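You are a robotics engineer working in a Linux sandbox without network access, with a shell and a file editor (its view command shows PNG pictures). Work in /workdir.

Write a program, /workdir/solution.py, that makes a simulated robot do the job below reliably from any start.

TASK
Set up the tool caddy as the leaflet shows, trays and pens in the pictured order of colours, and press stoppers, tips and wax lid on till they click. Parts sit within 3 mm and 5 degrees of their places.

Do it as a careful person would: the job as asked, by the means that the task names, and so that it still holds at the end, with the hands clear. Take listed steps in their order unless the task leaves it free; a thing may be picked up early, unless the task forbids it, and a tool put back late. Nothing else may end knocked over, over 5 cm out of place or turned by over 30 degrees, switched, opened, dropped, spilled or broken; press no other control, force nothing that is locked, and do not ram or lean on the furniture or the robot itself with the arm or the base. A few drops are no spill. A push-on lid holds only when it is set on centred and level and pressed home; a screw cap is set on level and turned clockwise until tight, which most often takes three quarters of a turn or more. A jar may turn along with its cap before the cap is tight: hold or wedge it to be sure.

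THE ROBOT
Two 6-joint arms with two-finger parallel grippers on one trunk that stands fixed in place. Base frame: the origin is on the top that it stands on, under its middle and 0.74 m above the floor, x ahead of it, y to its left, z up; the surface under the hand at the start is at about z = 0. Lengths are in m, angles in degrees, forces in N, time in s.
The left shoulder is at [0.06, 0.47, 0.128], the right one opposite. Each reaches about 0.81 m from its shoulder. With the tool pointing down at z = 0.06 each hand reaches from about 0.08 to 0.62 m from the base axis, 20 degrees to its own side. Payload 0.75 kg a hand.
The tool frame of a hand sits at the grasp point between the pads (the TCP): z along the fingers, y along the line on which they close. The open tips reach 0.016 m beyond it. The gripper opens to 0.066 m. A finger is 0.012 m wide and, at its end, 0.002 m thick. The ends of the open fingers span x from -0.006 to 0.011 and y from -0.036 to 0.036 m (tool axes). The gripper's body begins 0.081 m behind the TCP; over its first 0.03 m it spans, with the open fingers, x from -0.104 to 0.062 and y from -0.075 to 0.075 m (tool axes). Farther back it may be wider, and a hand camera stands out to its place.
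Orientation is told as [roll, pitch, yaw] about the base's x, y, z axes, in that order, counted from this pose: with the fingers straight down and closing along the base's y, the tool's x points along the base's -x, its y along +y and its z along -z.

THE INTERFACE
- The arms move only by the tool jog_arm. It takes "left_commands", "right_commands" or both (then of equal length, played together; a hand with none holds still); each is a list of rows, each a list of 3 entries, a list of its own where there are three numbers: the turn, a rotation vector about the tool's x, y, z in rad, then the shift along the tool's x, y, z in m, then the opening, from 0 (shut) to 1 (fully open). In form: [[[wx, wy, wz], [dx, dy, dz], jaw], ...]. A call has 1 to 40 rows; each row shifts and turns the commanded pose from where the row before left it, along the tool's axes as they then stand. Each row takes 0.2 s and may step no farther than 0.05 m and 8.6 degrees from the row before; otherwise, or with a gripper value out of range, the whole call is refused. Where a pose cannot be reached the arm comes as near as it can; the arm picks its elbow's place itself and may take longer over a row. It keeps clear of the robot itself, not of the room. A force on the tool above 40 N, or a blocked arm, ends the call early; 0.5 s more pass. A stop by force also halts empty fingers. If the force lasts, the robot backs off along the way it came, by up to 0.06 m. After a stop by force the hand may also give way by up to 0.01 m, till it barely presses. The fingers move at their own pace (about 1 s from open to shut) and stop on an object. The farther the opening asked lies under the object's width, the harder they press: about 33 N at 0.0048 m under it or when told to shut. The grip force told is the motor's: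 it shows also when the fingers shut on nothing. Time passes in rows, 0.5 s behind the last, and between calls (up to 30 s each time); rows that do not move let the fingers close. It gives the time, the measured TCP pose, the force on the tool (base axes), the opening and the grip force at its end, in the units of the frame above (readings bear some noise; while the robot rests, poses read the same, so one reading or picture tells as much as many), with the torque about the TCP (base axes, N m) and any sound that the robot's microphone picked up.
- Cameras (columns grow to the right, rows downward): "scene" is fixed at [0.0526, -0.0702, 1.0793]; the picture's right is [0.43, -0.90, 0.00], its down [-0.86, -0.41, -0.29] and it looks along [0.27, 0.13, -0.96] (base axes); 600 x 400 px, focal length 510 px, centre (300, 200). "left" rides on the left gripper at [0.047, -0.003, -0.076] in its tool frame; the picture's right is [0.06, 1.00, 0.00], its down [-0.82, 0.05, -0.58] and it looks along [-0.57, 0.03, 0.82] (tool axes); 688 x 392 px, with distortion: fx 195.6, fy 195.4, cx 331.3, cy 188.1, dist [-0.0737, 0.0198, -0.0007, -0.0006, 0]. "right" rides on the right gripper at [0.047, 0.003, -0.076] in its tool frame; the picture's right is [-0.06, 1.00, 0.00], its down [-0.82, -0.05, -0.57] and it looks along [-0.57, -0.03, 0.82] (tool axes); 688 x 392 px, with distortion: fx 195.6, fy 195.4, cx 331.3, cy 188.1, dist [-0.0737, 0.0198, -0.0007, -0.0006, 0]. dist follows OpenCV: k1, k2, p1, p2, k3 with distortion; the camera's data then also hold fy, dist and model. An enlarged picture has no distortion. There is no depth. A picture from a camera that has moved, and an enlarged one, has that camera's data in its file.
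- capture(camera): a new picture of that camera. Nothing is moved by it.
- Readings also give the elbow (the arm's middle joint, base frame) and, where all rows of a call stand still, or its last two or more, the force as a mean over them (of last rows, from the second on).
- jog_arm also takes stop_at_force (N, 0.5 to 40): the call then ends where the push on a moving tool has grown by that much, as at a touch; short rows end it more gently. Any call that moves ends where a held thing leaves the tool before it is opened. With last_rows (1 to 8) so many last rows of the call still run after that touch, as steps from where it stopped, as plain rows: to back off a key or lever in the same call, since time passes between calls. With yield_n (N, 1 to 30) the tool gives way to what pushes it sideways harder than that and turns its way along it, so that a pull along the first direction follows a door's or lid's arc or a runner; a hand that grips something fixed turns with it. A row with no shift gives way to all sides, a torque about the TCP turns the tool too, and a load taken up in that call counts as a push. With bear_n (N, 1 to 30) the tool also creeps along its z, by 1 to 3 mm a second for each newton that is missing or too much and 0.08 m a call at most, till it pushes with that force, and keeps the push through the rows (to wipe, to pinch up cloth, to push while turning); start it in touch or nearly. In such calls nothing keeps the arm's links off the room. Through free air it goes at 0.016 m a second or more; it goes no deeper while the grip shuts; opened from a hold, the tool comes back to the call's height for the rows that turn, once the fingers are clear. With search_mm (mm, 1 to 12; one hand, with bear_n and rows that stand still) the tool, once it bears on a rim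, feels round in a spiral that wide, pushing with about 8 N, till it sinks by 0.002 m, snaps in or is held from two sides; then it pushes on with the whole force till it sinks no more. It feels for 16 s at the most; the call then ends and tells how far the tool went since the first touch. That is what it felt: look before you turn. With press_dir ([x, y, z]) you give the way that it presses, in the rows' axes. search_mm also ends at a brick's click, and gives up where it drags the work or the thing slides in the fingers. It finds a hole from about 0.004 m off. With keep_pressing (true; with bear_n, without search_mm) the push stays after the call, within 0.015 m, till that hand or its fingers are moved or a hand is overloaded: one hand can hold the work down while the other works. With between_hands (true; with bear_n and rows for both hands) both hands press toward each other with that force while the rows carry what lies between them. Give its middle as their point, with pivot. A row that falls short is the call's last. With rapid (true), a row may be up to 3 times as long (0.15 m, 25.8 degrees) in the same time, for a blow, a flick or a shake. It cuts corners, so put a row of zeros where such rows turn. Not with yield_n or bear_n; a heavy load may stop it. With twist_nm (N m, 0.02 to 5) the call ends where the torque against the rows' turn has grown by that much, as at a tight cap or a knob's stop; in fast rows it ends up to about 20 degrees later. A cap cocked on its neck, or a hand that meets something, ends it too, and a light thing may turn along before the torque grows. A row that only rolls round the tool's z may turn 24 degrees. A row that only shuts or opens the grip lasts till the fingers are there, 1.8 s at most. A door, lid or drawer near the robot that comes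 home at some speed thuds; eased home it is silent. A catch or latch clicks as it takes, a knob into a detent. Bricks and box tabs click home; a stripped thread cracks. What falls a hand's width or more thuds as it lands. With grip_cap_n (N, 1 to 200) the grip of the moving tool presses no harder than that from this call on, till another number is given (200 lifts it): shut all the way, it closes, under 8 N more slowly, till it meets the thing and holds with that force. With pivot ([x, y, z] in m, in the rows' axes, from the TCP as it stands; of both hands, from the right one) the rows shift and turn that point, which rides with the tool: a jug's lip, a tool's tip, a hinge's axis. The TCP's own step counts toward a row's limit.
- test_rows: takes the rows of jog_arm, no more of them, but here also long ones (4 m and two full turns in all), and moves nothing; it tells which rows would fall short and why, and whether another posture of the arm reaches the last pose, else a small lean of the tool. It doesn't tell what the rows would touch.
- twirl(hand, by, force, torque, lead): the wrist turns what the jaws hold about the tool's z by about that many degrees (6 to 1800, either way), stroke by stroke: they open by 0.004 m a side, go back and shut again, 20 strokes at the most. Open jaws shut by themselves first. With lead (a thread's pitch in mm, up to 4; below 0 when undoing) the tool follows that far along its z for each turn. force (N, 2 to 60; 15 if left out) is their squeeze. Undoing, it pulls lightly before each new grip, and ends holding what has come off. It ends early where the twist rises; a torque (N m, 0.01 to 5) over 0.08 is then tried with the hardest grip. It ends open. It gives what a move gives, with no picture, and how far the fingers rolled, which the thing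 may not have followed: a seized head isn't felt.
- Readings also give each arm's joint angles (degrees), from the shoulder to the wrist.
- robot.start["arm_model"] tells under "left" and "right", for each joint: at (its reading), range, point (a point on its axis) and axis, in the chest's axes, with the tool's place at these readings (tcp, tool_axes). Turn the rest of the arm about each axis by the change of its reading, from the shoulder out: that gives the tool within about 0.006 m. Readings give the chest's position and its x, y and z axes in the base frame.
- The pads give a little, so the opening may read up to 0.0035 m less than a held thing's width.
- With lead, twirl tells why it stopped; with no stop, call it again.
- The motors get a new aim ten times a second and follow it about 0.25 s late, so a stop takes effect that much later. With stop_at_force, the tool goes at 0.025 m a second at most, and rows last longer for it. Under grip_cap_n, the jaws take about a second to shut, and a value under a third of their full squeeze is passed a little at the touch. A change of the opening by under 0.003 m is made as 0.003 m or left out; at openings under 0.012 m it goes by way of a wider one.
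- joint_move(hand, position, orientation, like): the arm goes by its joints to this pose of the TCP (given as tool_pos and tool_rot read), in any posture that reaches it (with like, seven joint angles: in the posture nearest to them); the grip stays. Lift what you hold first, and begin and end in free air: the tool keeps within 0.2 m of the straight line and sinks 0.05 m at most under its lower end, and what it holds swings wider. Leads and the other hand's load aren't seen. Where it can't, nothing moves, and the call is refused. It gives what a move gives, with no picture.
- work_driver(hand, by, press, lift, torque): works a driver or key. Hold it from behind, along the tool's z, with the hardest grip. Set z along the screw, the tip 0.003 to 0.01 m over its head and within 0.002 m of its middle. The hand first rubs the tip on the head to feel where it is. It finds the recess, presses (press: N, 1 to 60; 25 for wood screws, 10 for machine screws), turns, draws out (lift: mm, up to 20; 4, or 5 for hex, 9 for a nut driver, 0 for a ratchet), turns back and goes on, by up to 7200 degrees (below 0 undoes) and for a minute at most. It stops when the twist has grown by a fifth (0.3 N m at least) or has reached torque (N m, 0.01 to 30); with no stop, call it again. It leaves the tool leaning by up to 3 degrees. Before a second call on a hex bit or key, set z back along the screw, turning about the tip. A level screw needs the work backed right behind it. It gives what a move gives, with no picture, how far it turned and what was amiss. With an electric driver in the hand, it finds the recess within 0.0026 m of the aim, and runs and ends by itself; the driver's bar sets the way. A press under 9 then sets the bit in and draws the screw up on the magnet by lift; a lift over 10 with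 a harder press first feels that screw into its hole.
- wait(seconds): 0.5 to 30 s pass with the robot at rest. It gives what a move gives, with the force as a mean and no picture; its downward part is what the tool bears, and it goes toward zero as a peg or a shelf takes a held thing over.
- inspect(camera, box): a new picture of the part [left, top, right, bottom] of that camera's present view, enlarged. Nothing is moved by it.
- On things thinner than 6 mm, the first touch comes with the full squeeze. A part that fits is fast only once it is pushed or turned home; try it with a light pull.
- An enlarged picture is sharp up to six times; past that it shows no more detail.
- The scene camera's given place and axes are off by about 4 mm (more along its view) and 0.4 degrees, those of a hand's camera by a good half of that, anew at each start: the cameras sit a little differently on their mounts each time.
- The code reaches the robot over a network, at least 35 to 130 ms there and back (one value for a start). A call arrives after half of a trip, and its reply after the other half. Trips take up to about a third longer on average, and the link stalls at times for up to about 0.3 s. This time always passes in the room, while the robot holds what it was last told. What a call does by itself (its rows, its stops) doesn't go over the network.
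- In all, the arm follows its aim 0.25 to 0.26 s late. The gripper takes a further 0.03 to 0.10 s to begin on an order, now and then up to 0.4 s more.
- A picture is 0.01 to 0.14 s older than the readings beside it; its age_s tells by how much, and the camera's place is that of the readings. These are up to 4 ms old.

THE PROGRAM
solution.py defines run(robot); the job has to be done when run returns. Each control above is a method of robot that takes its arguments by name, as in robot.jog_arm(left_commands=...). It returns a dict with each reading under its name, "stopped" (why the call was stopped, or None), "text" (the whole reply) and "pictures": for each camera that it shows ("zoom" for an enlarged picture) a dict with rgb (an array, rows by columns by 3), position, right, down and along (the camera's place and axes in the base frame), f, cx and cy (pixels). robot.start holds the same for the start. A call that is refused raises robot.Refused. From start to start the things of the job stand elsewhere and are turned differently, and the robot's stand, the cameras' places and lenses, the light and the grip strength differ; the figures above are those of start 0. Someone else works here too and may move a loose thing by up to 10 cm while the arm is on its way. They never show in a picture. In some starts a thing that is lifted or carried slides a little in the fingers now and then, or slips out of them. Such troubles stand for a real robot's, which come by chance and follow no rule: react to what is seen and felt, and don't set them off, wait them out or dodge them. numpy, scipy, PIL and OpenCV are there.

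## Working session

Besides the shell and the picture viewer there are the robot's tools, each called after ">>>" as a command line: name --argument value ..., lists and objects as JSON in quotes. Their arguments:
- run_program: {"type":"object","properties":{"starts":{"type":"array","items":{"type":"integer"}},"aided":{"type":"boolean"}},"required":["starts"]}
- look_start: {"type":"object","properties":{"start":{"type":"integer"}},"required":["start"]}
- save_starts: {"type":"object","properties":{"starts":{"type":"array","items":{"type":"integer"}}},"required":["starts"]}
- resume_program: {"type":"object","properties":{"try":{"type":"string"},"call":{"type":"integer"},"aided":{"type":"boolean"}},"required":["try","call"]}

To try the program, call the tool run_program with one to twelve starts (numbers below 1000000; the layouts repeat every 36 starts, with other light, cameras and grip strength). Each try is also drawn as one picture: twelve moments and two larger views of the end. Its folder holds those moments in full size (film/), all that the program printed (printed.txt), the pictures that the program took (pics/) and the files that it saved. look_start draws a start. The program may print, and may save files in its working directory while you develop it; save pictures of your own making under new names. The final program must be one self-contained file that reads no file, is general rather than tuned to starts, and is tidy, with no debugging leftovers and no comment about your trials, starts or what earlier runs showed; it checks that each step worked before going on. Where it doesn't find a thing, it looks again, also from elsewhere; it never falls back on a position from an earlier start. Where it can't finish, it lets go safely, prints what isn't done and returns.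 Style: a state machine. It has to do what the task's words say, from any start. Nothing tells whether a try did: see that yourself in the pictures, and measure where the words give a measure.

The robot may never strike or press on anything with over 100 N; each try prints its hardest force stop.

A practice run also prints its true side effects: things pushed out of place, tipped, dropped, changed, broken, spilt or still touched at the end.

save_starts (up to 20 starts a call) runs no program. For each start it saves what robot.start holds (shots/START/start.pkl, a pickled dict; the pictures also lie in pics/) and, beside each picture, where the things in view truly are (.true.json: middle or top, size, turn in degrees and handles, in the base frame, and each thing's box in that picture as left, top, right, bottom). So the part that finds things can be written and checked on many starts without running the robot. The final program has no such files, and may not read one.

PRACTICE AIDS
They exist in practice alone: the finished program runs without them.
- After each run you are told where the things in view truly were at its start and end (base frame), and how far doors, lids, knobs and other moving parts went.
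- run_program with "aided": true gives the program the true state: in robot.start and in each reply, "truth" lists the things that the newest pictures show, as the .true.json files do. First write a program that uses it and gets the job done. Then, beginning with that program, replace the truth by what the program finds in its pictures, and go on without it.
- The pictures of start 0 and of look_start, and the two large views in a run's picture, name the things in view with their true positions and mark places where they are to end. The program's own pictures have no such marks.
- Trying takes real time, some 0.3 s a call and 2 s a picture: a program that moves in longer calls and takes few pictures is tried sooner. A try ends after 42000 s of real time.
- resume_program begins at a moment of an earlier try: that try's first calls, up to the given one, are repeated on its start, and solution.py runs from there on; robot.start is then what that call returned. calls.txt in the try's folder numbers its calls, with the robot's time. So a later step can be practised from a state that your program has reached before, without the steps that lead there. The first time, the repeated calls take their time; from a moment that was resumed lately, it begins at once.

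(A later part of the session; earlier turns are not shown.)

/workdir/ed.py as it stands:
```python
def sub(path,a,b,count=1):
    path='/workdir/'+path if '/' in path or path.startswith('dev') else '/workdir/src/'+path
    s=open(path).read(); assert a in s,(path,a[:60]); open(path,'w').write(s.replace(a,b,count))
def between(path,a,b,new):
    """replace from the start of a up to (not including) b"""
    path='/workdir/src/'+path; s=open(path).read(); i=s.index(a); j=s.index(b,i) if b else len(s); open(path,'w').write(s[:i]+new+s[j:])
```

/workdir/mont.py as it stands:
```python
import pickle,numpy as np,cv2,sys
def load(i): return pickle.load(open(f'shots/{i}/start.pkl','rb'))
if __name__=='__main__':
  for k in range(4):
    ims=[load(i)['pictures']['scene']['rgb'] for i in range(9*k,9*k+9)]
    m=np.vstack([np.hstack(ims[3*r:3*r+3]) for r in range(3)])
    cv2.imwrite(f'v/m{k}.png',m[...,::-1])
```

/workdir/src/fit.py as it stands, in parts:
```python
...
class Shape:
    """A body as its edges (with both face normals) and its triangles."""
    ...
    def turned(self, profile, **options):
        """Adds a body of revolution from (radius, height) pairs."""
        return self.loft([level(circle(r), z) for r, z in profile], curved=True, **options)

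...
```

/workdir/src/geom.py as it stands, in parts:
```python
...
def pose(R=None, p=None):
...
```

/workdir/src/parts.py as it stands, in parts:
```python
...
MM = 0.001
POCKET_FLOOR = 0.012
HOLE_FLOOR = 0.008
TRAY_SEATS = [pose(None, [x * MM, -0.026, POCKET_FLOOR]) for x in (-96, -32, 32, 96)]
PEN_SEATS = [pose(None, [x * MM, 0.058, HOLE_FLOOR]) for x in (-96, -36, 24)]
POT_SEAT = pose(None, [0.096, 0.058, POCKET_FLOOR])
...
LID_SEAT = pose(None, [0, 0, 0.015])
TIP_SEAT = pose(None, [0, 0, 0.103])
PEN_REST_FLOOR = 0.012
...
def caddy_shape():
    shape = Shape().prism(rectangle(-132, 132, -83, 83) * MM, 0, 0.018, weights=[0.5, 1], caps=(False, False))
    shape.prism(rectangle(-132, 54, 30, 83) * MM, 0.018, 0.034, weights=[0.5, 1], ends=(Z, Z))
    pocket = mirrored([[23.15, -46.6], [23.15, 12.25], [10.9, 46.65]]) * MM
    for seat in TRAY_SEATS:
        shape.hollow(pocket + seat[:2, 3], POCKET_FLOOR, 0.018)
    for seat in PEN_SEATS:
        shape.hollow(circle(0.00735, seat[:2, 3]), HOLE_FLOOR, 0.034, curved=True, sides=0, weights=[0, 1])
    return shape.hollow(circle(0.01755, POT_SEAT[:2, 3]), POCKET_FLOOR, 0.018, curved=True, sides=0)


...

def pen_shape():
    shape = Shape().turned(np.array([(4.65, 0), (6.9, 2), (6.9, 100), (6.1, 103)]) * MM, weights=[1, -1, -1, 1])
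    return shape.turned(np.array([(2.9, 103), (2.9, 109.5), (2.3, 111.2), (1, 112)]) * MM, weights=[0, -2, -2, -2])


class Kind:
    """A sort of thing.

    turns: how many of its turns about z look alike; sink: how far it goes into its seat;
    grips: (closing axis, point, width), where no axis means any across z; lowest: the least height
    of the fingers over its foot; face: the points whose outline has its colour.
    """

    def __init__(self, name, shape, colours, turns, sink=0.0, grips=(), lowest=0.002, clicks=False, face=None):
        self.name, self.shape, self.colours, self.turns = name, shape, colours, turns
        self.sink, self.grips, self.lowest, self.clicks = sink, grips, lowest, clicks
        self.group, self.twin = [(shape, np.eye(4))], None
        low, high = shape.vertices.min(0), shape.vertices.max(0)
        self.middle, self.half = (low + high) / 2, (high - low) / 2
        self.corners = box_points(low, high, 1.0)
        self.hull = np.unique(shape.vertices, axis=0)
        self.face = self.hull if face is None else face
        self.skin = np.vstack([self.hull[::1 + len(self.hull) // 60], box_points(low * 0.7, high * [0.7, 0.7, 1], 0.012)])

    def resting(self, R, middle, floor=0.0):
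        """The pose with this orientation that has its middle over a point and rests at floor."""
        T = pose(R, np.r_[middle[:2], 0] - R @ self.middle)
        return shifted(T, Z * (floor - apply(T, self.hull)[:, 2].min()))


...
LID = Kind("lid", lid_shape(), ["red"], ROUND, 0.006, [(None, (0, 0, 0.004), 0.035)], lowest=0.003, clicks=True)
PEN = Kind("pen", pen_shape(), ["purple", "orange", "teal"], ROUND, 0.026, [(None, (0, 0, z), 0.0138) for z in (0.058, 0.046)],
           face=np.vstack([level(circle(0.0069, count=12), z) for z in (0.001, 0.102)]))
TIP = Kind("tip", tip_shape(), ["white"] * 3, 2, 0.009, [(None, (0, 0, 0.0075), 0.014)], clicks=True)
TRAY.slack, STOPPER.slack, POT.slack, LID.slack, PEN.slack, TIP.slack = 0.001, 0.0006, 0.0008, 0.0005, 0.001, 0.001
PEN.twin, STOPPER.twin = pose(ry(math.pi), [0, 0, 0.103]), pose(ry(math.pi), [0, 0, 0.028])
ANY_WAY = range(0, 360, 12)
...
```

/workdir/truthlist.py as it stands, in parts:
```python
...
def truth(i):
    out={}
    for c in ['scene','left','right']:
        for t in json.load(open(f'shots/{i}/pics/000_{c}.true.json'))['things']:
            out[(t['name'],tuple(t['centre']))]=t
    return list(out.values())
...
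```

```bash
cd /workdir && cat src/look.py src/job.py
```

```text
from plan import *

# ------------------------------------------------------------ looking about

SWEEP = [(0.2, 0.06), (0.27, 0.25), (0.38, 0.43), (0.45, 0.61)]
GOOD_FIT, GOOD_MERIT = 0.62, 1.55


class Lookout:
    """Takes the hand cameras where they can see, and keeps the world up to date."""

    def __init__(self, world):
        self.world, self.arms = world, world.arms
        self.calibration = Calibration(self.arms)
        self.sweeps = 0

    def sweep(self):
        """Pictures of the whole table from high above; each sweep stands a little elsewhere."""
        views, aside = [], (0, 0.06, -0.06)[self.sweeps % 3]
        self.sweeps += 1
        for arm in self.arms:
            y = (0.33 if arm.name == "left" else -0.25) + aside
            for eye, target in SWEEP:
                q = arm.solve(arm.aimed([eye, y, 0.39], [target, y, 0], X))
                if self.world.reach(arm, q, None if arm.thing else FULL_OPENING):
                    views += [arm.zoom([left, 0, left + 260, 148]) for left in (20, 214, 408)]
            if arm.grey is None:
                arm.grey = table_grey([v for v in views if v.arm is arm])
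        return views

    def watch(self, target, distance, tilts, skip=(), facing=None, used=None, arms=None):
        """Takes a camera to where it sees the target, and gives that arm.

        It prefers a short way, a view against facing, and one unlike those in used, to which it is added.
        """
        options = []
        for arm in arms or [a for a in self.arms if a.thing] or self.arms:
            found, roomy = self.world.vantages(arm, target, distance, tilts, skip, 0.07)
            for q, way in found:
                cost = np.abs(q - arm.q) @ [0.4, 0.3, 0.3, 0.1, 0.1, 0.06] + 0.3 * strain(arm, arm.tool(q))
                cost += sum(max(0, way @ other - 0.9) * 20 for other in used or ())
                options.append((cost if facing is None else cost - 4 * way @ facing, arm, q, way, roomy))
        for _, arm, q, way, roomy in sorted(options, key=lambda o: o[0]):
            if roomy(q) and self.world.reach(arm, q):
                if used is not None:
                    used.append(way)
                return arm
        raise Setback("no camera can get a view there")

    # The caddy

    def rough_caddies(self, views):
        """Where each arm's views of a sweep show the caddy, the surest first."""
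        found = [caddy_guesses([v for v in views if v.arm is arm], (0.05, -0.5), (0.65, 0.6), 1)[0] for arm in self.arms]
        found = [T for score, T in sorted(found, key=lambda f: -f[0]) if score > 0.45]
        if not found:
            raise Setback("the caddy is not in sight")
        return found

    def calibrate(self, arm, distances, lowest, count):
        """Looks at the caddy from postures that differ as much as they can, and learns the arm's errors."""
        world, calibration = self.world, self.calibration
        options = []
        for distance in distances:
            found, roomy = world.vantages(arm, apply(world.caddy, [0, 0, 0.04]), distance, (0, 15, 30, 45), (), lowest)
            options += [q for q, _ in found]
        known = [q for a, q, *_ in calibration.sightings if a is arm]
        chosen = []
        while options and len(chosen) < count:
            apart = np.linalg.norm((np.array(options)[:, None] - (known + chosen or [arm.q])) * [2, 2, 1, 1, 1, 0.5], axis=2).min(1)
            q = options.pop(int(np.argmax(apart)))
            if roomy(q):
                chosen.append(q)
        for q in sorted(chosen, key=lambda q: q[5] * (1 if arm.q[5] < 0 else -1)):
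            if not world.reach(arm, q):
                continue
            view = arm.look(apply(world.caddy, CADDY.corners * [1.25, 1.35, 1]))
            mask = cover(view, [block_corners(b) for b in world.fixtures()[-1:]]) | finger_mask(view)
            fit = fit_caddy(view, world.caddy, 0.02, mask=mask) if calibration.places else Fit(world.caddy)
            if fit.score < 0.8:
                fit = max(fit, seek_caddy(view, world.caddy[:3, 3], mask=mask), key=lambda f: f.score)
            trace_fit("calibrate", view, fit, world.caddy)
            if fit.score > 0.75:
                if not calibration.places or calibration.moved(view, fit):
                    calibration.begin(fit.T)
                calibration.add(view, fit)
                world.caddy = calibration.caddy

    def calibrated(self, least):
        return all(sum(s[0] is arm for s in self.calibration.sightings) >= least for arm in self.arms)

    def caddy_in(self, view, doubt):
        """The caddy as a close view shows it, past the parts on it and in the hand."""
        world, arm = self.world, view.arm
        blockers = world.bodies()[1:] + ([(arm.thing.kind.shape, arm.tool(view.q) @ arm.hold)] if arm.thing else [])
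        prior = spread([doubt, doubt, 0.001], [0.4, 0.4, doubt * 500])
        fit = fit_pose([view], CADDY.group, world.caddy, prior, doubt + 0.002, blockers, [finger_mask(view)])
        trace_fit("caddy", view, fit, world.caddy)
        return fit

    def find_caddy(self):
        """Looks for the caddy round where it last stood."""
        world, used = self.world, []
        for distance in (0.34, 0.4, 0.28):
            arm = self.watch(apply(world.caddy, [0, 0, 0.04]), distance, (0, 15, 30), used=used)
            view = arm.look(apply(pose(None, world.caddy[:3, 3]), level(circle(0.24, count=8), 0)))
            fit = seek_caddy(view, world.caddy[:3, 3])
            trace_fit("find caddy", view, fit, world.caddy)
            if fit.score > GOOD_FIT:
                world.put_caddy(Calibration.standing([fit.T[0, 3], fit.T[1, 3], heading(fit.T[:3, 0])]))
                return
        raise Setback("the caddy is not in sight")

    # The leaflet

    def find_leaflet(self, views):
        for view in views:
            view.pose = view.arm.camera(view.q)
        T, score = find_leaflet([v for v in views if v.pose[0, 3] > 0.3])
        trace("leaflet", score, T[:3, 3] * 1000)
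        if score < 0.4:
            raise Setback("the leaflet is not in sight")
        self.world.leaflet = T

    def read_orders(self):
        """The colours of the trays and of the pens as the leaflet shows them, from left to right."""
        leaflet, used = self.world.leaflet, []
        row = apply(leaflet, on_sheet([(40, 200), (385, 200), (385, 297), (40, 297)]))
        best = {TRAY: (None, 0.0), PEN: (None, 0.0)}
        for _ in range(5):
            arm = self.watch(row.mean(0), 0.3, (15, 30, 45, 60), facing=leaflet[:3, 2], used=used)
            view = arm.look(row)
            for kind, drawn in ((TRAY, TRAYS_DRAWN), (PEN, PENS_DRAWN)):
                best[kind] = max(best[kind], read_order(view, leaflet, kind, drawn), key=lambda o: o[1])
            trace("orders", view.number, *best.values())
            if all(sure > 0.8 for _, sure in best.values()):
                break
        if any(sure < 0.2 for _, sure in best.values()):
            raise Setback("the leaflet's colours can't be read")
        return best[TRAY][0], best[PEN][0]

    # The parts

    def find_parts(self, views):
        """Notes where the views of a sweep show the parts that aren't seated."""
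        world = self.world
        loose = [t for t in world.things if not t.seated]
        masks = [world.screen(v, loose) for v in views]
        for kind, colour in dict.fromkeys((t.kind, t.colour) for t in loose):
            fits = [f for v, mask in zip(views, masks) for f in sightings(v, kind, colour, mask, kind.rests[:1])]
            found = []
            for fit in sorted(fits, key=lambda f: -f.merit):
                middle = apply(fit.T, kind.middle)
                if fit.merit > GOOD_MERIT and on_table(middle) and all(np.linalg.norm(middle - m) > 0.025 for _, m in found):
                    found.append((fit, middle))
            trace("found", kind.name, colour, *[f"{f.merit:.2f}@{m[0]:.3f},{m[1]:.3f}" for f, m in found])
            for thing, best in itertools.zip_longest([t for t in loose if (t.kind, t.colour) == (kind, colour)], found):
                if thing:
                    world.put(thing, best and best[0].T)

    def examine(self, thing):
        """Takes close looks at a loose part till its pose is plain; if it has gone, a wider one round its place."""
        world, kind = self.world, thing.kind
        size, close, used = np.linalg.norm(kind.half), True, []
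        for _ in range(5):
            distance, within = (0.15 + size, 0.02) if close else (0.3, 0.14)
            middle = thing.middle
            arm = self.watch(middle + 0.012 * Z, distance, (0, 15, 30), [thing], used=used)
            view = arm.look(middle + level(circle(size + within, count=8), 0))
            fits = sightings(view, kind, thing.colour, world.screen(view, [thing]), kind.rests, middle, within)
            fit = max(fits, key=lambda f: f.merit, default=None)
            trace("examine", thing.name, view.number, *[f"{f.merit:.2f}/{f.lead:.2f}" for f in fits])
            if fit and fit.merit > GOOD_MERIT:
                trace_fit("examine " + thing.name, view, fit, thing.T)
                world.put(thing, fit.T)
                if close and fit.lead > 0.035 and fit.score > 0.7:
                    return True
                close = True
            elif close:
                close = False
            else:
                break
        return False

    def lying(self, arm, thing):
        """Fits a part that lies under the open hand."""
        view = arm.look(thing.corners(0.008))
        fit = fit_resting([view], thing.kind, thing.T, 0.003, height=0.001)
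        trace_fit("lying " + thing.name, view, fit, thing.T)
        return fit

    def held(self, arm, view=None, doubt=0.0003):
        """Measures how the hand holds its part, which is known to within doubt unless it has slid."""
        kind = arm.thing.kind
        view = view or arm.look(apply(arm.tool() @ arm.hold, kind.corners * 1.2))
        tool, pads = arm.tool(view.q), inv(arm.hold) @ pose(None, FINGER_END)
        fingers = [(finger_shapes(view.opening + 0.003), tool)]
        fit_from = lambda guess, shift, turn, slide=0.0: fit_pose(
            [view], kind.group, guess, spread([shift, min(shift, 0.001), shift], [min(turn, 2), turn, min(turn, 2)], pads),
            min(0.003, 0.001 + shift), fingers, slide=slide)
        fit = fit_from(tool @ arm.hold, doubt, 1500 * doubt)
        trace_fit("held " + arm.thing.name, view, fit, tool @ arm.hold)
        if fit.score < 0.85:
            tries = [fit_from(tool @ arm.hold @ pads @ pose(ry(turn * RAD)) @ inv(pads), 0.004, 6, slide)
                     for turn in (0, -12, 12, -25, 25) for slide in (0, 0.008)]
            best = max(tries, key=lambda f: f.score)
            trace_fit("slid " + arm.thing.name, view, best, tool @ arm.hold)
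            fit = best if best.score > fit.score + 0.12 else fit
        if fit.score < GOOD_FIT - 0.1:
            raise Setback("it doesn't sit in the hand as it should")
        arm.hold = inv(tool) @ fit.T

    def seat_in(self, view, thing):
        """Measures the part that a held part goes on."""
        host, arm = thing.host, view.arm
        blockers = self.world.bodies([host]) + [(thing.kind.shape, arm.tool(view.q) @ arm.hold)]
        prior = spread(0.0006, [1.5, 1.5, 0.6] if host.kind is PEN else 0.6)
        fit = fit_pose([view], host.kind.group, host.T, prior, 0.003, blockers, [finger_mask(view)])
        trace_fit("host " + host.name, view, fit, host.T)
        if fit.score < GOOD_FIT - 0.1:
            raise Setback(f"the {host.name} isn't as it should be")
        host.T = fit.T

    def seated(self, view, thing):
        """Fits a part at its place."""
        blockers = self.world.bodies([thing])
        fit = fit_pose([view], thing.kind.group, thing.T, spread([0.001, 0.001, 0.003], 3), 0.003, blockers, [finger_mask(view)])
        trace_fit("seated " + thing.name, view, fit, self.world.place_of(thing))
        return fit


def on_table(point):
    return -0.03 < point[0] < 0.75 and abs(point[1]) < 0.65
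from look import *

# ------------------------------------------------------------------ the job

MOST_SETBACKS = 8


class Job:
    """The state machine: each state does one step, checks it, and gives the next state."""

    def __init__(self, robot):
        self.arms = [Arm(robot, "left"), Arm(robot, "right")]
        self.world = World(self.arms)
        self.lookout = Lookout(self.world)
        self.views = self.thing = self.grasp = self.target = None
        self.to_seat, self.tries, self.clicks = False, 0, 0

    @property
    def arm(self):
        return self.grasp.arm

    # Getting ready

    def start(self):
        for arm in self.arms:
            arm.reset(arm.parking)
        return self.survey

    def survey(self):
        self.views = self.lookout.sweep()
        self.world.caddy = self.lookout.rough_caddies(self.views)[0]
        return self.calibrate

    def calibrate(self):
        for arm in self.arms[::-1]:
            self.lookout.calibrate(arm, (0.36, 0.42), 0.29, 4)
        if not self.lookout.calibrated(2):
            raise Setback("the caddy can't be made out")
        self.lookout.find_leaflet(self.views)
        self.world.margin = TRAVEL_MARGIN
        for arm in self.arms:
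            self.lookout.calibrate(arm, (0.22, 0.3), 0.12, 4)
        if not self.lookout.calibrated(5):
            raise Setback("the caddy can't be made out")
        self.lookout.find_leaflet(self.views)
        trace("zeros", *[a.zeros / RAD for a in self.arms], "caddy", self.world.caddy[:2, 3] * 1000)
        return self.read_leaflet

    def read_leaflet(self):
        tray_colours, pen_colours = self.lookout.read_orders()
        trays = [Thing(TRAY, colour, seat) for colour, seat in zip(tray_colours, TRAY_SEATS)]
        pens = [Thing(PEN, colour, seat) for colour, seat in zip(pen_colours, PEN_SEATS)]
        pot = Thing(POT, "wax", POT_SEAT)
        self.world.things = (trays + [Thing(STOPPER, "yellow", STOPPER_SEAT, tray) for tray in trays]
                             + [pot, Thing(LID, "red", LID_SEAT, pot)]
                             + pens + [Thing(TIP, "white", TIP_SEAT, pen) for pen in pens])
        self.lookout.find_parts(self.views)
        self.world.map_clutter(self.views, self.lookout.rough_caddies(self.views))
        self.views = None
        return self.choose

    # One part after the other

    def choose(self):
        self.thing = next((t for t in self.world.things if not t.seated), None)
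        return self.locate if self.thing else self.finish

    def locate(self):
        if self.thing.T is None or not self.lookout.examine(self.thing):
            self.lookout.find_parts(self.lookout.sweep())
            raise Setback("it was not where it was thought to be")
        return self.plan

    def plan(self):
        choice = Planner(self.world, self.thing).choose(self.world.place_of(self.thing))
        if choice is None:
            raise Setback("no grasp takes it to its place")
        self.grasp, self.target, self.to_seat = choice
        trace("plan", self.arm.name, self.to_seat, (self.thing.T @ self.grasp.G)[2, :3], (self.target @ self.grasp.G)[2, :3])
        return self.pick

    def pick(self):
        thing, grasp, arm = self.thing, self.grasp, self.arm
        self.world.travel(arm, shifted(thing.T @ grasp.G, HOVER * Z), grasp.width + SPARE)
        fit = self.lookout.lying(arm, thing)
        if fit.score < GOOD_FIT or gap(fit.T, thing.T)[0] > 0.006:
            raise Setback("it has moved")
        thing.T = fit.T
        tool = thing.T @ grasp.G
        arm.move(shifted(tool, 0.012 * Z))
        arm.settle(tool, FINGER_END, 0.0008, 3)
        arm.grip(max(0.0, grasp.width - 0.012))
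        trace("width", arm.width * 1000, arm.reply[arm.name + "_grip_force"])
        if not -0.005 < arm.width - grasp.width < 0.002:
            raise Setback("the fingers didn't close on it")
        arm.thing, arm.hold = thing, inv(arm.tool()) @ thing.T
        arm.move(shifted(tool, HOVER * Z))
        self.lookout.held(arm, doubt=0.001)
        return self.carry if self.to_seat else self.set_down

    def set_down(self):
        arm = self.arm
        self.world.travel(arm, shifted(self.target, HOVER * Z) @ inv(arm.hold))
        self.lookout.held(arm)
        tool = self.target @ inv(arm.hold)
        arm.settle(shifted(tool, 0.004 * Z), FINGER_END, 0.001, 2)
        arm.move(tool, free=False)
        self.let_go(HOVER)
        return self.locate

    def let_go(self, rise):
        arm = self.arm
        self.thing.T = arm.tool() @ arm.hold
        arm.grip(self.grasp.width + LET_GO)
        arm.thing = None
        arm.move(shifted(arm.tool(), rise * Z))

    def aim(self):
        """The part's pose in its seat, in the turn that is nearest to the planned one."""
        seat, turns = self.world.place_of(self.thing), self.thing.kind.turns
        options = [seat @ pose(rz(2 * math.pi * k / turns)) for k in range(turns)]
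        self.target = min(options, key=lambda T: gap(T, self.target)[1])
        return self.target

    def carry(self):
        arm, kind, self.tries = self.arm, self.thing.kind, 0
        self.world.travel(arm, shifted(self.aim(), (kind.sink + 0.025) * Z) @ inv(arm.hold))
        return self.align

    def align(self):
        arm, thing, world = self.arm, self.thing, self.world
        fit = self.lookout.caddy_in(arm.look(apply(world.caddy, CADDY.corners)), 0.003)
        if fit.score < GOOD_FIT:
            raise Setback("the caddy has moved")
        world.put_caddy(fit.T)
        view = arm.look(apply(self.aim(), level(circle(0.045, count=8), thing.kind.sink)))
        fit = self.lookout.caddy_in(view, 0.001)
        if fit.score > GOOD_FIT:
            world.put_caddy(fit.T)
        if thing.host:
            self.lookout.seat_in(view, thing)
        self.lookout.held(arm)
        return self.insert

    def miss(self):
        """Where the held part's foot is against its seat, in the seat's axes."""
        miss = offset_of(self.target, self.arm.tool() @ self.arm.hold)
        trace("miss", miss[:3] * 1000, miss[3:] / RAD, "force", self.arm.force)
        return miss

    def insert(self):
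        arm, kind = self.arm, self.thing.kind
        first, *rest = [T @ inv(arm.hold) for T in entry(kind, self.aim(), inv(arm.hold))]
        self.clicks = arm.clicks
        arm.move(shifted(first, 0.004 * Z))
        arm.settle(first, arm.hold[:3, 3], kind.slack)
        for tool in rest:
            arm.move(tool, step=0.003, free=False)
            self.miss()
        return self.press

    def push(self, force):
        """Pushes the held part on along its seat's axis; gives how far it still has to go."""
        axis = self.target[:3, 2]
        self.arm.bear(shifted(self.target, (self.miss()[2] - 0.0015) * axis) @ inv(self.arm.hold),
                      self.arm.hold[:3, 3], -force * axis)
        return self.miss()[2]

    def press(self):
        arm, thing = self.arm, self.thing
        for force in (5, 10, 15, 20, 25, 29) if thing.kind.clicks else (4,):
            if arm.clicks > self.clicks or np.linalg.norm(arm.force) > 33:
                break
            left = self.push(force)
            if force >= 10 and left > thing.kind.sink - 0.001:
                break
        thing.clicked = arm.clicks > self.clicks
        home = thing.clicked if thing.kind.clicks else left < 0.003
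        arm.ease()
        if not home:
            arm.move(shifted(self.target, (thing.kind.sink + 0.025) * Z) @ inv(arm.hold))
            self.tries += 1
            if self.tries > 2:
                raise Setback("it doesn't go home")
            return self.align
        self.miss()
        self.let_go(thing.kind.sink + 0.03)
        return self.check

    def check(self):
        thing, world = self.thing, self.world
        arm = self.lookout.watch(thing.middle + 0.02 * Z, 0.16, (45, 60), [thing], arms=[self.arm])
        view = arm.look(np.vstack([thing.corners(0.025)]))
        fit = self.lookout.caddy_in(view, 0.002)
        if fit.score > GOOD_FIT:
            world.put_caddy(fit.T)
        thing.T = self.lookout.seated(view, thing).T
        thing.seated = True
        return self.choose

    def recover(self, why):
        print("setback:", self.thing and self.thing.name, why)
        return None

    def finish(self):
        for arm in self.arms:
            self.world.park(arm)
        return None


def run(robot):
    job = Job(robot)
    state = job.start
    while state:
        try:
            state = state()
        except Setback as why:
            state = job.recover(why)
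```

```bash
cd /workdir && for f in devrun.py rs.py tr.sh fv.py ed.py off.py stub.py t7.py t6.py t8.py truthlist.py refine.py dev.py; do echo "#### $f"; cat $f; done
```

```text
#### devrun.py
"""dev harness: traces, checkpoints and resuming"""
import sys,os,pickle,glob,time,traceback,json
sys.path.insert(0,'/workdir/src')
import cv2; cv2.setNumThreads(1)
import tracing, job as J, parts
from job import *
np.set_printoptions(precision=2,suppress=True,linewidth=200)
class Proxy:
    def __init__(s,robot): s.r=robot; s.start=robot.start; s.n=0; s.t=robot.start.get('t',0); s.last=robot.start
    def __getattr__(s,name):
        f=getattr(s.r,name)
        def call(**k):
            s.n+=1; r=f(**k)
            if 't' in r and 'left_tool_pos' in r: s.t=r['t']; s.last=r; s.moved=s.n
            if r.get('truth'): tracing.ON['truth']=r['truth']
            return r
        return call
NAMED={k:v for k,v in vars(parts).items() if isinstance(v,Kind)}
class Out(pickle.Pickler):
    def persistent_id(s,o):
        if isinstance(o,Proxy): return 'robot'
        if isinstance(o,Kind): return [k for k,v in NAMED.items() if v is o][0]
class In(pickle.Unpickler):
    robot=None
    def persistent_load(s,i): return s.robot if i=='robot' else NAMED[i]
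def save(job,state,p):
    os.makedirs('states',exist_ok=True)
    for v in job.views or []: v.cache={}
    job.world.hands={}
    for a in job.arms: a.reply={k:v for k,v in a.reply.items() if k!='pictures'}
    Out(open(f'states/{p.n:04d}_{state.__name__}.pkl','wb')).dump((job,state.__name__,p.n,tracing.ON['n']))
def load(path,robot=None):
    u=In(open(path,'rb')); u.robot=robot; return u.load()
def run(robot):
    tracing.ON['print']=True; p=Proxy(robot); t0=time.time(); conf=json.load(open('/workdir/conf.json'))
    if conf.get('resume') and robot.start.get('t',1)>0:
        job,name,p.n,tracing.ON['n']=load(conf['resume'],p); state=getattr(job,conf.get('state') or name)
        if conf.get('exec'): exec(conf['exec'])
    else: job=Job(p); state=job.start
    while state:
        save(job,state,p)
        tracing.log(f'[{p.n} t={p.t:.0f} cpu={time.process_time():.0f}] {state.__name__} {job.thing.name if job.thing and state.__name__ in ("locate","insert","check") else ""}')
        if conf.get('stop') and eval(conf['stop']): break
        try: state=state()
        except Setback as why:
            tracing.log('    SETBACK',why,'at',' < '.join(f'{f.name}:{f.lineno}' for f in traceback.extract_tb(why.__traceback__)[:0:-1]),f'call {p.n}')
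            Out(open(f'states/{p.n:04d}_setback.pk','wb')).dump((job,'setback',p.n,tracing.ON['n']))
            state=job.recover(why)
#### rs.py
# rs.py RUN CALL [stop expression] [exec]: sets up a resume
import sys,glob,json
run=sorted(glob.glob(f'/workdir/runs/{int(sys.argv[1].split(":")[0]):03d}_start{sys.argv[1].split(":")[1] if ":" in sys.argv[1] else "*"}'))[0]
c=sys.argv[2]; name=None
if ':' in c: c,name=c.split(':')
f=sorted(glob.glob(f'{run}/states/{int(c):04d}_{name or "*"}.pk*'))
print(f)
json.dump(dict(resume=f[0],stop=sys.argv[3] if len(sys.argv)>3 else '',exec=sys.argv[4] if len(sys.argv)>4 else '',state=sys.argv[5] if len(sys.argv)>5 else ''),open('/workdir/conf.json','w'))
#### tr.sh
#!/bin/bash
# tr.sh RUN[:start] [grep -v pattern]
r=${1%%:*}; s=${1#*:}; [ "$s" = "$1" ] && s='*'
cat /workdir/runs/$(printf %03d $r)_start$s/trace.txt | sed 's/-of-the-/-/; s/ of the / /; s/^    \. / /' | uniq | grep -vE "${2:-^\$}" | cut -c1-${3:-140}
#### fv.py
# fv.py RUN numbers...: sheet of fit overlays
from dev import *
a=sys.argv[1].split(':'); run=sorted(glob.glob(f'/workdir/runs/{int(a[0]):03d}_start{a[1] if len(a)>1 else "*"}'))[0]
files=[f for n in sys.argv[2:] for f in sorted(glob.glob(f'{run}/fits/{int(n.split("_")[0]):03d}_{n.split("_")[1] if "_" in n else ""}*'))]
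ims=[cv2.convertScaleAbs(cv2.imread(f)[...,::-1],alpha=1.25) for f in files]
sheet(ims,'v/a.png',2 if len(ims)<5 else 3,620 if len(ims)<5 else 470); print(ims[0].shape)
#### ed.py
def sub(path,a,b,count=1):
    path='/workdir/'+path if '/' in path or path.startswith('dev') else '/workdir/src/'+path
    s=open(path).read(); assert a in s,(path,a[:60]); open(path,'w').write(s.replace(a,b,count))
def between(path,a,b,new):
    """replace from the start of a up to (not including) b"""
    path='/workdir/src/'+path; s=open(path).read(); i=s.index(a); j=s.index(b,i) if b else len(s); open(path,'w').write(s[:i]+new+s[j:])
#### off.py
"""offline replay helpers"""
from devrun import *
from dev import sheet
def rundir(r):
    a=str(r).split(':'); return sorted(glob.glob(f'/workdir/runs/{int(a[0]):03d}_start{a[1] if len(a)>1 else "*"}'))[0]
def state(r,call,name='*'): return load(sorted(glob.glob(f'{rundir(r)}/states/{call:04d}_{name}.pk*'))[0])[0]
def view_of(r,n,job):
    d=pickle.load(open(f'{rundir(r)}/views/{n:03d}.pkl','rb')); a=[a for a in job.arms if a.name==d['arm']][0]
    v=View(dict(rgb=cv2.imdecode(d['png'],1),f=d['f'],cx=d['centre'][0]+.5,cy=d['centre'][1]+.5),a.camera(d['q'])); v.arm,v.q,v.opening,v.number=a,d['q'],d['opening'],n; return v
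def scratch():
    import shutil; shutil.rmtree('/workdir/runs/000_start0',ignore_errors=True); os.makedirs('/workdir/runs/000_start0'); os.chdir('/workdir/runs/000_start0'); tracing.ON['print']=True; tracing.log=print
#### stub.py
import sys; sys.path.insert(0,'/workdir')
from devrun import run
#### t7.py
# offline check of the planner on all layouts from the truth
from dev import *
from plan import *
from mont import load
from truthlist import truth
import time
leaf=pickle.load(open('leaf.pkl','rb'))
class R: pass
def setup(i):
    r=R(); r.start=load(i); arms=[Arm(r,'left'),Arm(r,'right')]; w=World(arms); tr=truth(i)
    c=[t for t in tr if t['name']=='tool caddy'][0]; w.caddy=pose(rz(c['yaw']*RAD),c['centre'][:2]+[0])
    w.leaflet=pose(rz(heading(leaf[i][:3,0])+math.pi/2)@SHEET_LEAN,[leaf[i][0,3],leaf[i][1,3],0.004]); w.clutter=np.ones((450,237),np.float32)
    for kind,name,R0,fl in ((TRAY,'spouted tray',np.eye(3),0),(STOPPER,'spout stopper',rx(90*RAD),0),(POT,'wax pot',np.eye(3),0),(LID,'wax pot lid',np.eye(3),0),(PEN,'resin pen',rx(90*RAD),0.012),(TIP,'placer tip',ry(90*RAD),0)):
        for k,t in enumerate([t for t in tr if t['name']==name]):
            th=Thing(kind,kind.colours[k]); w.things.append(th); w.put(th,kind.resting(rz(t['yaw']*RAD)@R0,np.array(t['centre']),fl))
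            th.seat={TRAY:lambda:TRAY_SEATS[k],STOPPER:lambda:TRAY_SEATS[k]@STOPPER_SEAT,POT:lambda:POT_SEAT,LID:lambda:POT_SEAT@LID_SEAT,PEN:lambda:PEN_SEATS[k],TIP:lambda:PEN_SEATS[k]@TIP_SEAT}[kind]()
    return w
if __name__=='__main__':
  for i in map(int,sys.argv[1:]):
    w=setup(i); out=[]; t0=time.time()
    for th in w.things:
        seat=w.caddy@th.seat; s=th.kind.name[:2]+':'
        for n in range(3):
            p=Planner(w,th).choose(seat)
            if not p: s+='FAIL'; break
            g,T,final=p; tilt=lambda T:round(math.degrees(math.acos(min(1,-T[2,2])))*(1 if T[2,0]>=0 else -1))
            s+=g.arm.name[0].upper()+(f'{tilt(th.T@g.G)}/{tilt(T@g.G)}' if tilt(th.T@g.G) or tilt(T@g.G) else '')+('' if final else '>'); th.T=T
            if final: break
        th.T=seat; th.seated=True; out.append(s)
    print(i,*out,round(time.time()-t0),flush=True)
#### t6.py
from t7 import *
for i in (2,8,26,30,11,13,15,17,29,33):
    w=setup(i)
    for th in w.things:
        seat=w.caddy@th.seat; P=Planner(w,th); picks=P.picks(th.T)
        if not picks or not P.choose(seat):
            G=list(grasps(th.kind,th.T,w.arms)); reach=[g for g in G if g.arm.solve(th.T@g.G) is not None]
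            best=max([(w.room(g.arm,g.arm.solve(th.T@g.G),P.boxes[g.arm],g.width+SPARE),g.arm.name) for g in reach],default=None)
            print(i,th.kind.name,th.middle.round(3),'yaw',round(heading(th.T[:3,0])/RAD),'picks',len(picks),'reach',len(reach),best,'leaf',w.leaflet[:2,3].round(3),'in leaf',apply(inv(w.leaflet),th.middle).round(3),'caddy',w.caddy[:2,3],round(heading(w.caddy[:3,0])/RAD),th.seat[:2,3])
        th.T=seat; th.seated=True
#### t8.py
from devrun import *
job=load(sorted(glob.glob(sys.argv[1]+'/states/*setback.pk'))[0])[0]; w=job.world; th=job.thing
P=Planner(w,th); seat=w.place_of(th); print(th.name,th.middle,th.T[:3,:3],seat[:3,3],[a.chain.shoulder for a in w.arms])
picks=P.picks(th.T); print('picks',[(g.arm.name,round(c,2)) for c,g in picks])
for g in grasps(th.kind,th.T,w.arms):
  for c,T in P.seatings(g,seat):
    poses=entry(th.kind,T,g.G); path=[g.arm.solve(Q@g.G) for Q in poses+[T]]
    print(g.arm.name,(T@g.G)[:3,2],round(c,2),[None if q is None else round(w.room(g.arm,q,P.boxes[g.arm],g.width+LET_GO)*1000,1) for q in path])
#### truthlist.py
import json,glob,numpy as np
from mont import load
def truth(i):
    out={}
    for c in ['scene','left','right']:
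        for t in json.load(open(f'shots/{i}/pics/000_{c}.true.json'))['things']:
            out[(t['name'],tuple(t['centre']))]=t
    return list(out.values())
if __name__=='__main__':
  names={}
  for i in range(36):
    T=truth(i); d=load(i)
    c=[t for t in T if t['name']=='tool caddy'][0]
    p=[t for t in T if t['name']=='resin pen']
    print(i,len(T),'caddy',c['centre'],c['yaw'],'pen',p[0]['centre'] if p else None,p[0]['yaw'] if p else None,'cam',d['pictures']['scene']['position'],d['pictures']['scene']['f'],d['arm_model']['left']['point'][1],d['arm_model']['right']['point'][1])
    for t in T: names.setdefault(t['name'],[]).append(t)
  for n,l in names.items():
    C=np.array([t['centre'] for t in l]);print(n,len(l),C.min(0),C.max(0),set(tuple(t['size']) for t in l),set(t['tilt'] for t in l), set(k for t in l for k in t))
#### refine.py
from off import *
def refine(make,p,D,order,steps=(0.8,0.4,0.2,0.1),prior=spread(0.002,1.5),reach=0.0012):
    p=np.array(p,float); D=[list(d) for d in D]
    def score(p,keep=False):
        S=make(p); F=[fit_pose([v],[(S,np.eye(4))],T,prior if b else spread([.003,.003,1e-5],[.01,.01,3],pose(T[:3,:3].T)),reach,b,m) for v,T,b,m in D]
        if keep:
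            for d,f in zip(D,F): d[1]=f.T
        return np.array([f.score for f in F])
    print(score(p,True))
    for st in steps:
        for k in order:
            c=[(score(p+d*st*np.eye(len(p))[k]).mean()-1e-4*abs(d),d*st) for d in (-2,-1,0,1,2)]; p[k]+=max(c)[1]
        print(p,score(p,True),flush=True)
    return p,D
def held(v,hold): a=v.arm; return (v,a.tool(v.q)@hold,[(finger_shapes(v.opening+0.003),a.tool(v.q))],None)
def lying(v,T): return (v,T,[],[finger_mask(v)])
#### dev.py
"""development helpers (not part of the final program)"""
import sys,pickle,json,glob,os
sys.path.insert(0,'/workdir/src')
from geom import *
np.set_printoptions(precision=4,suppress=True,linewidth=200)
def campose(p): return pose(np.array([p['right'],p['down'],p['along']]).T,p['position'])
def proj(p,P):
    c=apply(inv(campose(p)),np.atleast_2d(P)); x=c[:,:2]/c[:,2:]
    if 'dist' in p:
        k1,k2,p1,p2,k3=p['dist']; r2=(x**2).sum(1,keepdims=True)
        x=x*(1+k1*r2+k2*r2**2)
    return x*[p['f'],p.get('fy',p['f'])]+[p['cx'],p['cy']]
def sheet(ims,path,cols=3,w=600):
    ims=[cv2.resize(i,(w,int(w*i.shape[0]/i.shape[1])),interpolation=cv2.INTER_AREA if i.shape[1]>w else cv2.INTER_CUBIC) for i in ims]
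    h=max(i.shape[0] for i in ims)
    ims=[np.pad(i,((0,h-i.shape[0]),(0,0),(0,0))) for i in ims]
    while len(ims)%cols: ims.append(np.zeros_like(ims[0]))
    cv2.imwrite(path,np.vstack([np.hstack(ims[r:r+cols]) for r in range(0,len(ims),cols)])[...,::-1])
def last_run(k=-1): return sorted(glob.glob('/workdir/runs/*_start*'),key=lambda s:int(os.path.basename(s).split('_')[0]))[k]
def scatter(x,y,c=None,title='',w=300,h=230,line=False):
    im=np.full((h,w,3),255,np.uint8); x=np.asarray(x,float); y=np.asarray(y,float)
    x0,x1,y0,y1=x.min(),x.max()+1e-9,y.min(),y.max()+1e-9
    f=lambda a,b:(int(35+(a-x0)/(x1-x0)*(w-45)),int(h-20-(b-y0)/(y1-y0)*(h-40)))
    if y0<0<y1: cv2.line(im,f(x0,0),f(x1,0),(190,190,190))
    if x0<0<x1: cv2.line(im,f(0,y0),f(0,y1),(190,190,190))
    cols=[(0,0,220),(220,0,0),(0,150,0),(200,140,0),(150,0,150),(0,150,150)]
    for i in range(len(x)): cv2.circle(im,f(x[i],y[i]),2,cols[int(c[i])%6 if c is not None else 0],-1)
    for t,p in [(title,(60,12)),(f'{y1:.3g}',(0,24)),(f'{y0:.3g}',(0,h-20)),(f'{x0:.3g}',(30,h-4)),(f'{x1:.3g}',(w-45,h-4))]: cv2.putText(im,t,p,0,0.4,(0,0,0))
    return im
```

View /workdir/start0/pics/000_scene.png

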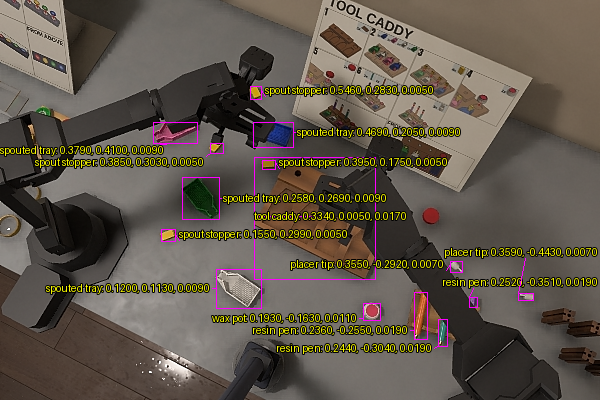

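View /workdir/v/ref.png

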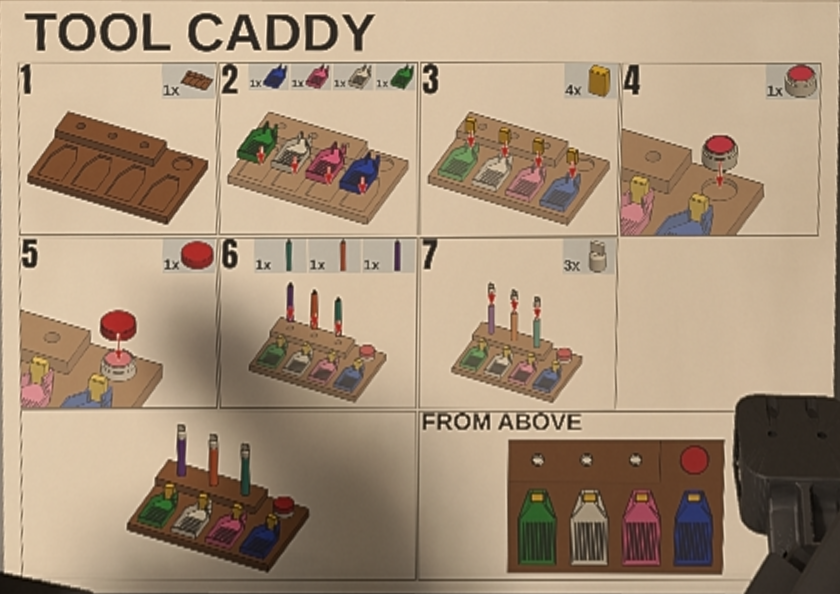

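```bash
cd /workdir && ls runs; ./tr.sh 25 | tail -70; ls runs/025_start0; python3 -c "
from truthlist import truth
for t in truth(0): print({k:v for k,v in t.items() if k!='box'})"
```

```text
000_start0
002_start1
004_start13
005_start13
006_start13
007_start13
008_start13
009_start13
010_start0
010_start3
010_start5
011_start0
011_start1
012_start0
013_start0
013_start1
013_start2
013_start4
014_start0
014_start1
014_start2
014_start3
014_start4
014_start5
014_start6
014_start7
015_start0
016_start0
017_start0
018_start0
019_start0
020_start0
021_start0
022_start0
023_start0
024_start0
025_start0
[460 t=766 cpu=0] locate purple pen
 examine purple pen 123 2.05/0.06
 fit 123_examine-purple-pen 0.96 [-1.3 0.1 0.6][0.1 -1.2 0.5]
[462 t=769 cpu=0] plan 
 plan right True [-0.5 -0.0 -0.9] [0.9 -0.0 -0.5]
[462 t=769 cpu=1] pick 
 fit 124_lying-purple-pen 0.89 [-1.2 0.4 2.2][-0.0 0.0 -0.2]
 settle [-1.2 -0.4 0.6]
 settle [-1.9 1.0 -0.9]
 settle [0.1 -0.7 0.4]
 width 12.50 33.00
 fit 125_held-purple-pen 0.86 [0.8 0.4 -0.7][0.6 -0.2 0.2]
[471 t=781 cpu=1] carry 
[472 t=788 cpu=1] align 
 fit 126_caddy 0.92 [-0.7 0.3 4.1][0.7 0.7 0.2]
 fit 127_caddy 0.86 [1.0 -0.0 -2.8][-0.9 -0.6 -0.2]
 fit 128_held-purple-pen 0.82 [-0.3 0.1 -0.2][-0.0 0.4 -0.1]
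 fit 128_slid-purple-pen 0.83 [-0.1 0.2 -1.0][-0.1 0.7 -0.5]
[475 t=788 cpu=1] insert purple pen
 settle [-0.8 -0.5 -4.0]
 settle [0.5 0.5 -0.0]
 miss [0.6 -0.6 26.2] [-0.3 0.1 0.3] force [1.0 3.9 4.9]
 miss [0.7 -0.9 5.6] [-0.4 0.1 0.3] force [0.2 4.9 6.7]
[480 t=796 cpu=1] press 
 miss [0.7 -0.9 5.6] [-0.4 0.1 0.3] force [0.2 4.9 6.7]
 miss [0.5 -1.6 5.5] [-0.7 -0.0 0.2] force [1.4 5.0 9.7]
[483 t=801 cpu=1] align 
 fit 129_caddy 0.90 [-0.7 -0.0 2.3][0.4 0.5 0.3]
 fit 130_caddy 0.87 [0.9 0.0 -2.1][-0.5 -0.7 -0.2]
 fit 131_held-purple-pen 0.87 [-0.4 0.5 -0.6][0.4 0.6 0.0]
[486 t=801 cpu=1] insert purple pen
 settle [-0.0 0.8 -0.5]
 miss [0.7 -0.5 25.3] [-0.3 -0.2 0.0] force [0.8 1.0 2.2]
 miss [-0.2 -0.7 4.8] [-0.1 0.0 0.2] force [-0.2 3.1 4.4]
[490 t=808 cpu=1] press 
 miss [-0.2 -0.7 4.8] [-0.1 0.0 0.2] force [-0.2 3.1 4.4]
 miss [0.1 -1.1 4.8] [-0.2 -0.1 -0.2] force [-2.6 -8.2 5.2]
[493 t=813 cpu=1] align 
 fit 132_caddy 0.93 [-0.9 -0.2 2.3][0.5 0.6 0.2]
 fit 133_caddy 0.88 [0.9 0.1 -2.2][-0.5 -0.5 -0.2]
 fit 134_held-purple-pen 0.92 [-1.5 -0.0 -0.3][0.0 0.9 -0.0]
[496 t=813 cpu=1] insert purple pen
 settle [0.8 -0.4 1.0]
 miss [0.1 -0.8 20.2] [-0.3 0.2 0.0] force [-1.6 -2.6 1.8]
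 miss [0.4 -1.5 4.8] [-0.3 -0.1 0.0] force [-0.2 3.1 3.1]
[500 t=820 cpu=1] press 
 miss [0.4 -1.5 4.8] [-0.3 -0.1 0.0] force [-0.2 3.1 3.1]
 miss [-0.5 0.5 4.7] [-0.1 -0.1 -0.2] force [3.2 6.9 0.9]
    SETBACK it doesn't go home at press:184 call 503
calls.txt
film
film.png
fits
moves.pkl
pics
printed.txt
solution.py
states
trace.txt
views
{'name': 'tool caddy', 'centre': [0.334, 0.005, 0.017], 'size': [0.264, 0.166, 0.034], 'yaw': -91.0, 'tilt': 0, 'foot_top_z': [0.0, 0.034]}
{'name': 'spouted tray', 'centre': [0.258, 0.269, 0.009], 'size': [0.045, 0.092, 0.017], 'yaw': 154.0, 'tilt': 0, 'foot_top_z': [0.0, 0.017]}
{'name': 'spouted tray', 'centre': [0.12, 0.113, 0.009], 'size': [0.045, 0.092, 0.017], 'yaw': -9.0, 'tilt': 0, 'foot_top_z': [0.0, 0.017]}
{'name': 'spouted tray', 'centre': [0.379, 0.41, 0.009], 'size': [0.045, 0.092, 0.017], 'yaw': 52.0, 'tilt': 0, 'foot_top_z': [0.0, 0.017]}
{'name': 'spouted tray', 'centre': [0.469, 0.205, 0.009], 'size': [0.045, 0.092, 0.017], 'yaw': 5.0, 'tilt': 0, 'foot_top_z': [0.0, 0.017]}
{'name': 'resin pen', 'centre': [0.252, -0.351, 0.019], 'size': [0.014, 0.014, 0.112], 'yaw': -80.0, 'tilt': 90, 'foot_top_z': [0.011, 0.027]}
{'name': 'resin pen', 'centre': [0.236, -0.255, 0.019], 'size': [0.014, 0.014, 0.112], 'yaw': -80.0, 'tilt': 90, 'foot_top_z': [0.011, 0.027]}
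{'name': 'resin pen', 'centre': [0.244, -0.304, 0.019], 'size': [0.014, 0.014, 0.112], 'yaw': -80.0, 'tilt': 90, 'foot_top_z': [0.011, 0.027]}
{'name': 'wax pot', 'centre': [0.193, -0.163, 0.011], 'size': [0.034, 0.034, 0.021], 'yaw': 42.0, 'tilt': 0, 'foot_top_z': [0.0, 0.021]}
{'name': 'spout stopper', 'centre': [0.385, 0.303, 0.005], 'size': [0.016, 0.01, 0.028], 'yaw': 79.0, 'tilt': 90, 'foot_top_z': [0.0, 0.01]}
{'name': 'spout stopper', 'centre': [0.155, 0.299, 0.005], 'size': [0.016, 0.01, 0.028], 'yaw': -133.0, 'tilt': 90, 'foot_top_z': [0.0, 0.01]}
{'name': 'spout stopper', 'centre': [0.546, 0.283, 0.005], 'size': [0.016, 0.01, 0.028], 'yaw': -39.0, 'tilt': 90, 'foot_top_z': [0.0, 0.01]}
{'name': 'spout stopper', 'centre': [0.395, 0.175, 0.005], 'size': [0.016, 0.01, 0.028], 'yaw': 30.0, 'tilt': 90, 'foot_top_z': [0.0, 0.01]}
{'name': 'placer tip', 'centre': [0.362, -0.171, 0.007], 'size': [0.014, 0.014, 0.026], 'yaw': 131.0, 'tilt': 90, 'foot_top_z': [0.0, 0.014]}
{'name': 'placer tip', 'centre': [0.355, -0.292, 0.007], 'size': [0.014, 0.014, 0.026], 'yaw': -114.0, 'tilt': 90, 'foot_top_z': [0.0, 0.014]}
{'name': 'placer tip', 'centre': [0.359, -0.443, 0.007], 'size': [0.014, 0.014, 0.026], 'yaw': 107.0, 'tilt': 90, 'foot_top_z': [0.0, 0.014]}
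```

```bash
cd /workdir && cat > e1.py <<'EOF'
from ed import *
sub('parts.py','''POCKET_FLOOR = 0.012
HOLE_FLOOR = 0.008
''','''POCKET_FLOOR = 0.012
''')
sub('parts.py','[x * MM, 0.058, HOLE_FLOOR]','[x * MM, 0.058, POCKET_FLOOR]')
sub('parts.py','seat[:2, 3]), HOLE_FLOOR, 0.034','seat[:2, 3]), POCKET_FLOOR, 0.034')
sub('parts.py','TIP_SEAT = pose(None, [0, 0, 0.103])','TIP_SEAT = pose(None, [0, 0, 0.102])')
between('parts.py','def pen_shape','class Kind','''def pen_shape():
    shape = Shape().turned(np.array([(5, 0), (6.9, 2), (6.9, 96.5), (5.9, 102)]) * MM, weights=[1, -1, -1, 1])
    return shape.turned(np.array([(2.75, 102), (2.75, 109.3), (1.8, 111.8)]) * MM, weights=[0, -2, -2])


''')
sub('parts.py','ROUND, 0.026, [','ROUND, 0.022, [')
sub('parts.py','for z in (0.001, 0.102)','for z in (0.001, 0.101)')
sub('parts.py','pose(ry(math.pi), [0, 0, 0.103])','pose(ry(math.pi), [0, 0, 0.102])')
sub('parts.py','["white"] * 3, 2, 0.009','["white"] * 3, 2, 0.010')
EOF
python3 e1.py && python3 rs.py 23 460:locate "" "
for t in job.world.things:
    if t.kind is PEN: t.seat=pose(None,[t.seat[0,3],0.058,0.012])
    if t.kind is TIP: t.seat=TIP_SEAT
"; cat conf.json; cat runs/023_start0/calls.txt | sed -n 455,463p
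```

```text
['/workdir/runs/023_start0/states/0460_locate.pkl']
{"resume": "/workdir/runs/023_start0/states/0460_locate.pkl", "stop": "", "exec": "\nfor t in job.world.things:\n    if t.kind is PEN: t.seat=pose(None,[t.seat[0,3],0.058,0.012])\n    if t.kind is TIP: t.seat=TIP_SEAT\n", "state": ""}455 758.1 s jog_arm
456 759.2 s jog_arm
457 760.2 s jog_arm
458 761.9 s jog_arm
459 765.7 s jog_arm
460 765.8 s inspect
```

>>> resume_program --try "023_start0" --call 460

```text
start 0: the program ran to its end; ended at 1043 s after 174 calls; force stops 0; side effects: none; picture: runs/026_start0/film.png
truly, at the start (base frame, m): tool caddy middle [0.334, 0.005, 0.017], turned -91.0 degrees; spouted tray middle [0.258, 0.269, 0.009], turned 154.0 degrees; spouted tray middle [0.12, 0.113, 0.009], turned -9.0 degrees; spouted tray middle [0.379, 0.41, 0.009], turned 52.0 degrees; spouted tray middle [0.469, 0.205, 0.009], turned 5.0 degrees; resin pen middle [0.252, -0.351, 0.019], turned -80.0 degrees; resin pen middle [0.236, -0.255, 0.019], turned -80.0 degrees; resin pen middle [0.244, -0.304, 0.019], turned -80.0 degrees; wax pot middle [0.193, -0.163, 0.011], turned 42.0 degrees; spout stopper middle [0.385, 0.303, 0.005], turned 79.0 degrees; spout stopper middle [0.155, 0.299, 0.005], turned -133.0 degrees; spout stopper middle [0.546, 0.283, 0.005], turned -39.0 degrees; spout stopper middle [0.395, 0.175, 0.005], turned 30.0 degrees; placer tip middle [0.362, -0.171, 0.007], turned 131.0 degrees; placer tip middle [0.355, -0.292, 0.007], turned -114.0 degrees; placer tip middle [0.359, -0.443, 0.007], turned 107.0 degrees
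truly, at the end (base frame, m): tool caddy middle [0.387, 0.0, 0.017], turned -96.0 degrees; spouted tray middle [0.372, 0.098, 0.021], turned -96.0 degrees; spouted tray middle [0.364, 0.035, 0.021], turned -96.0 degrees; spouted tray middle [0.357, -0.028, 0.021], turned -96.0 degrees; spouted tray middle [0.351, -0.093, 0.021], turned -96.0 degrees; resin pen middle [0.455, 0.089, 0.068], turned 179.0 degrees; resin pen middle [0.448, 0.029, 0.068], turned -163.0 degrees; resin pen middle [0.442, -0.03, 0.068], turned 61.0 degrees; wax pot middle [0.435, -0.101, 0.023], turned 142.0 degrees; spout stopper middle [0.4, -0.029, 0.036], turned 87.0 degrees; spout stopper middle [0.409, 0.094, 0.029], turned 83.0 degrees; spout stopper middle [0.406, 0.03, 0.035], turned 93.0 degrees; spout stopper middle [0.388, -0.097, 0.029], turned 84.0 degrees; placer tip middle [0.448, 0.029, 0.129], turned -174.0 degrees; placer tip middle [0.455, 0.089, 0.129], turned -174.0 degrees; placer tip middle [0.442, -0.03, 0.129], turned -105.0 degrees
```

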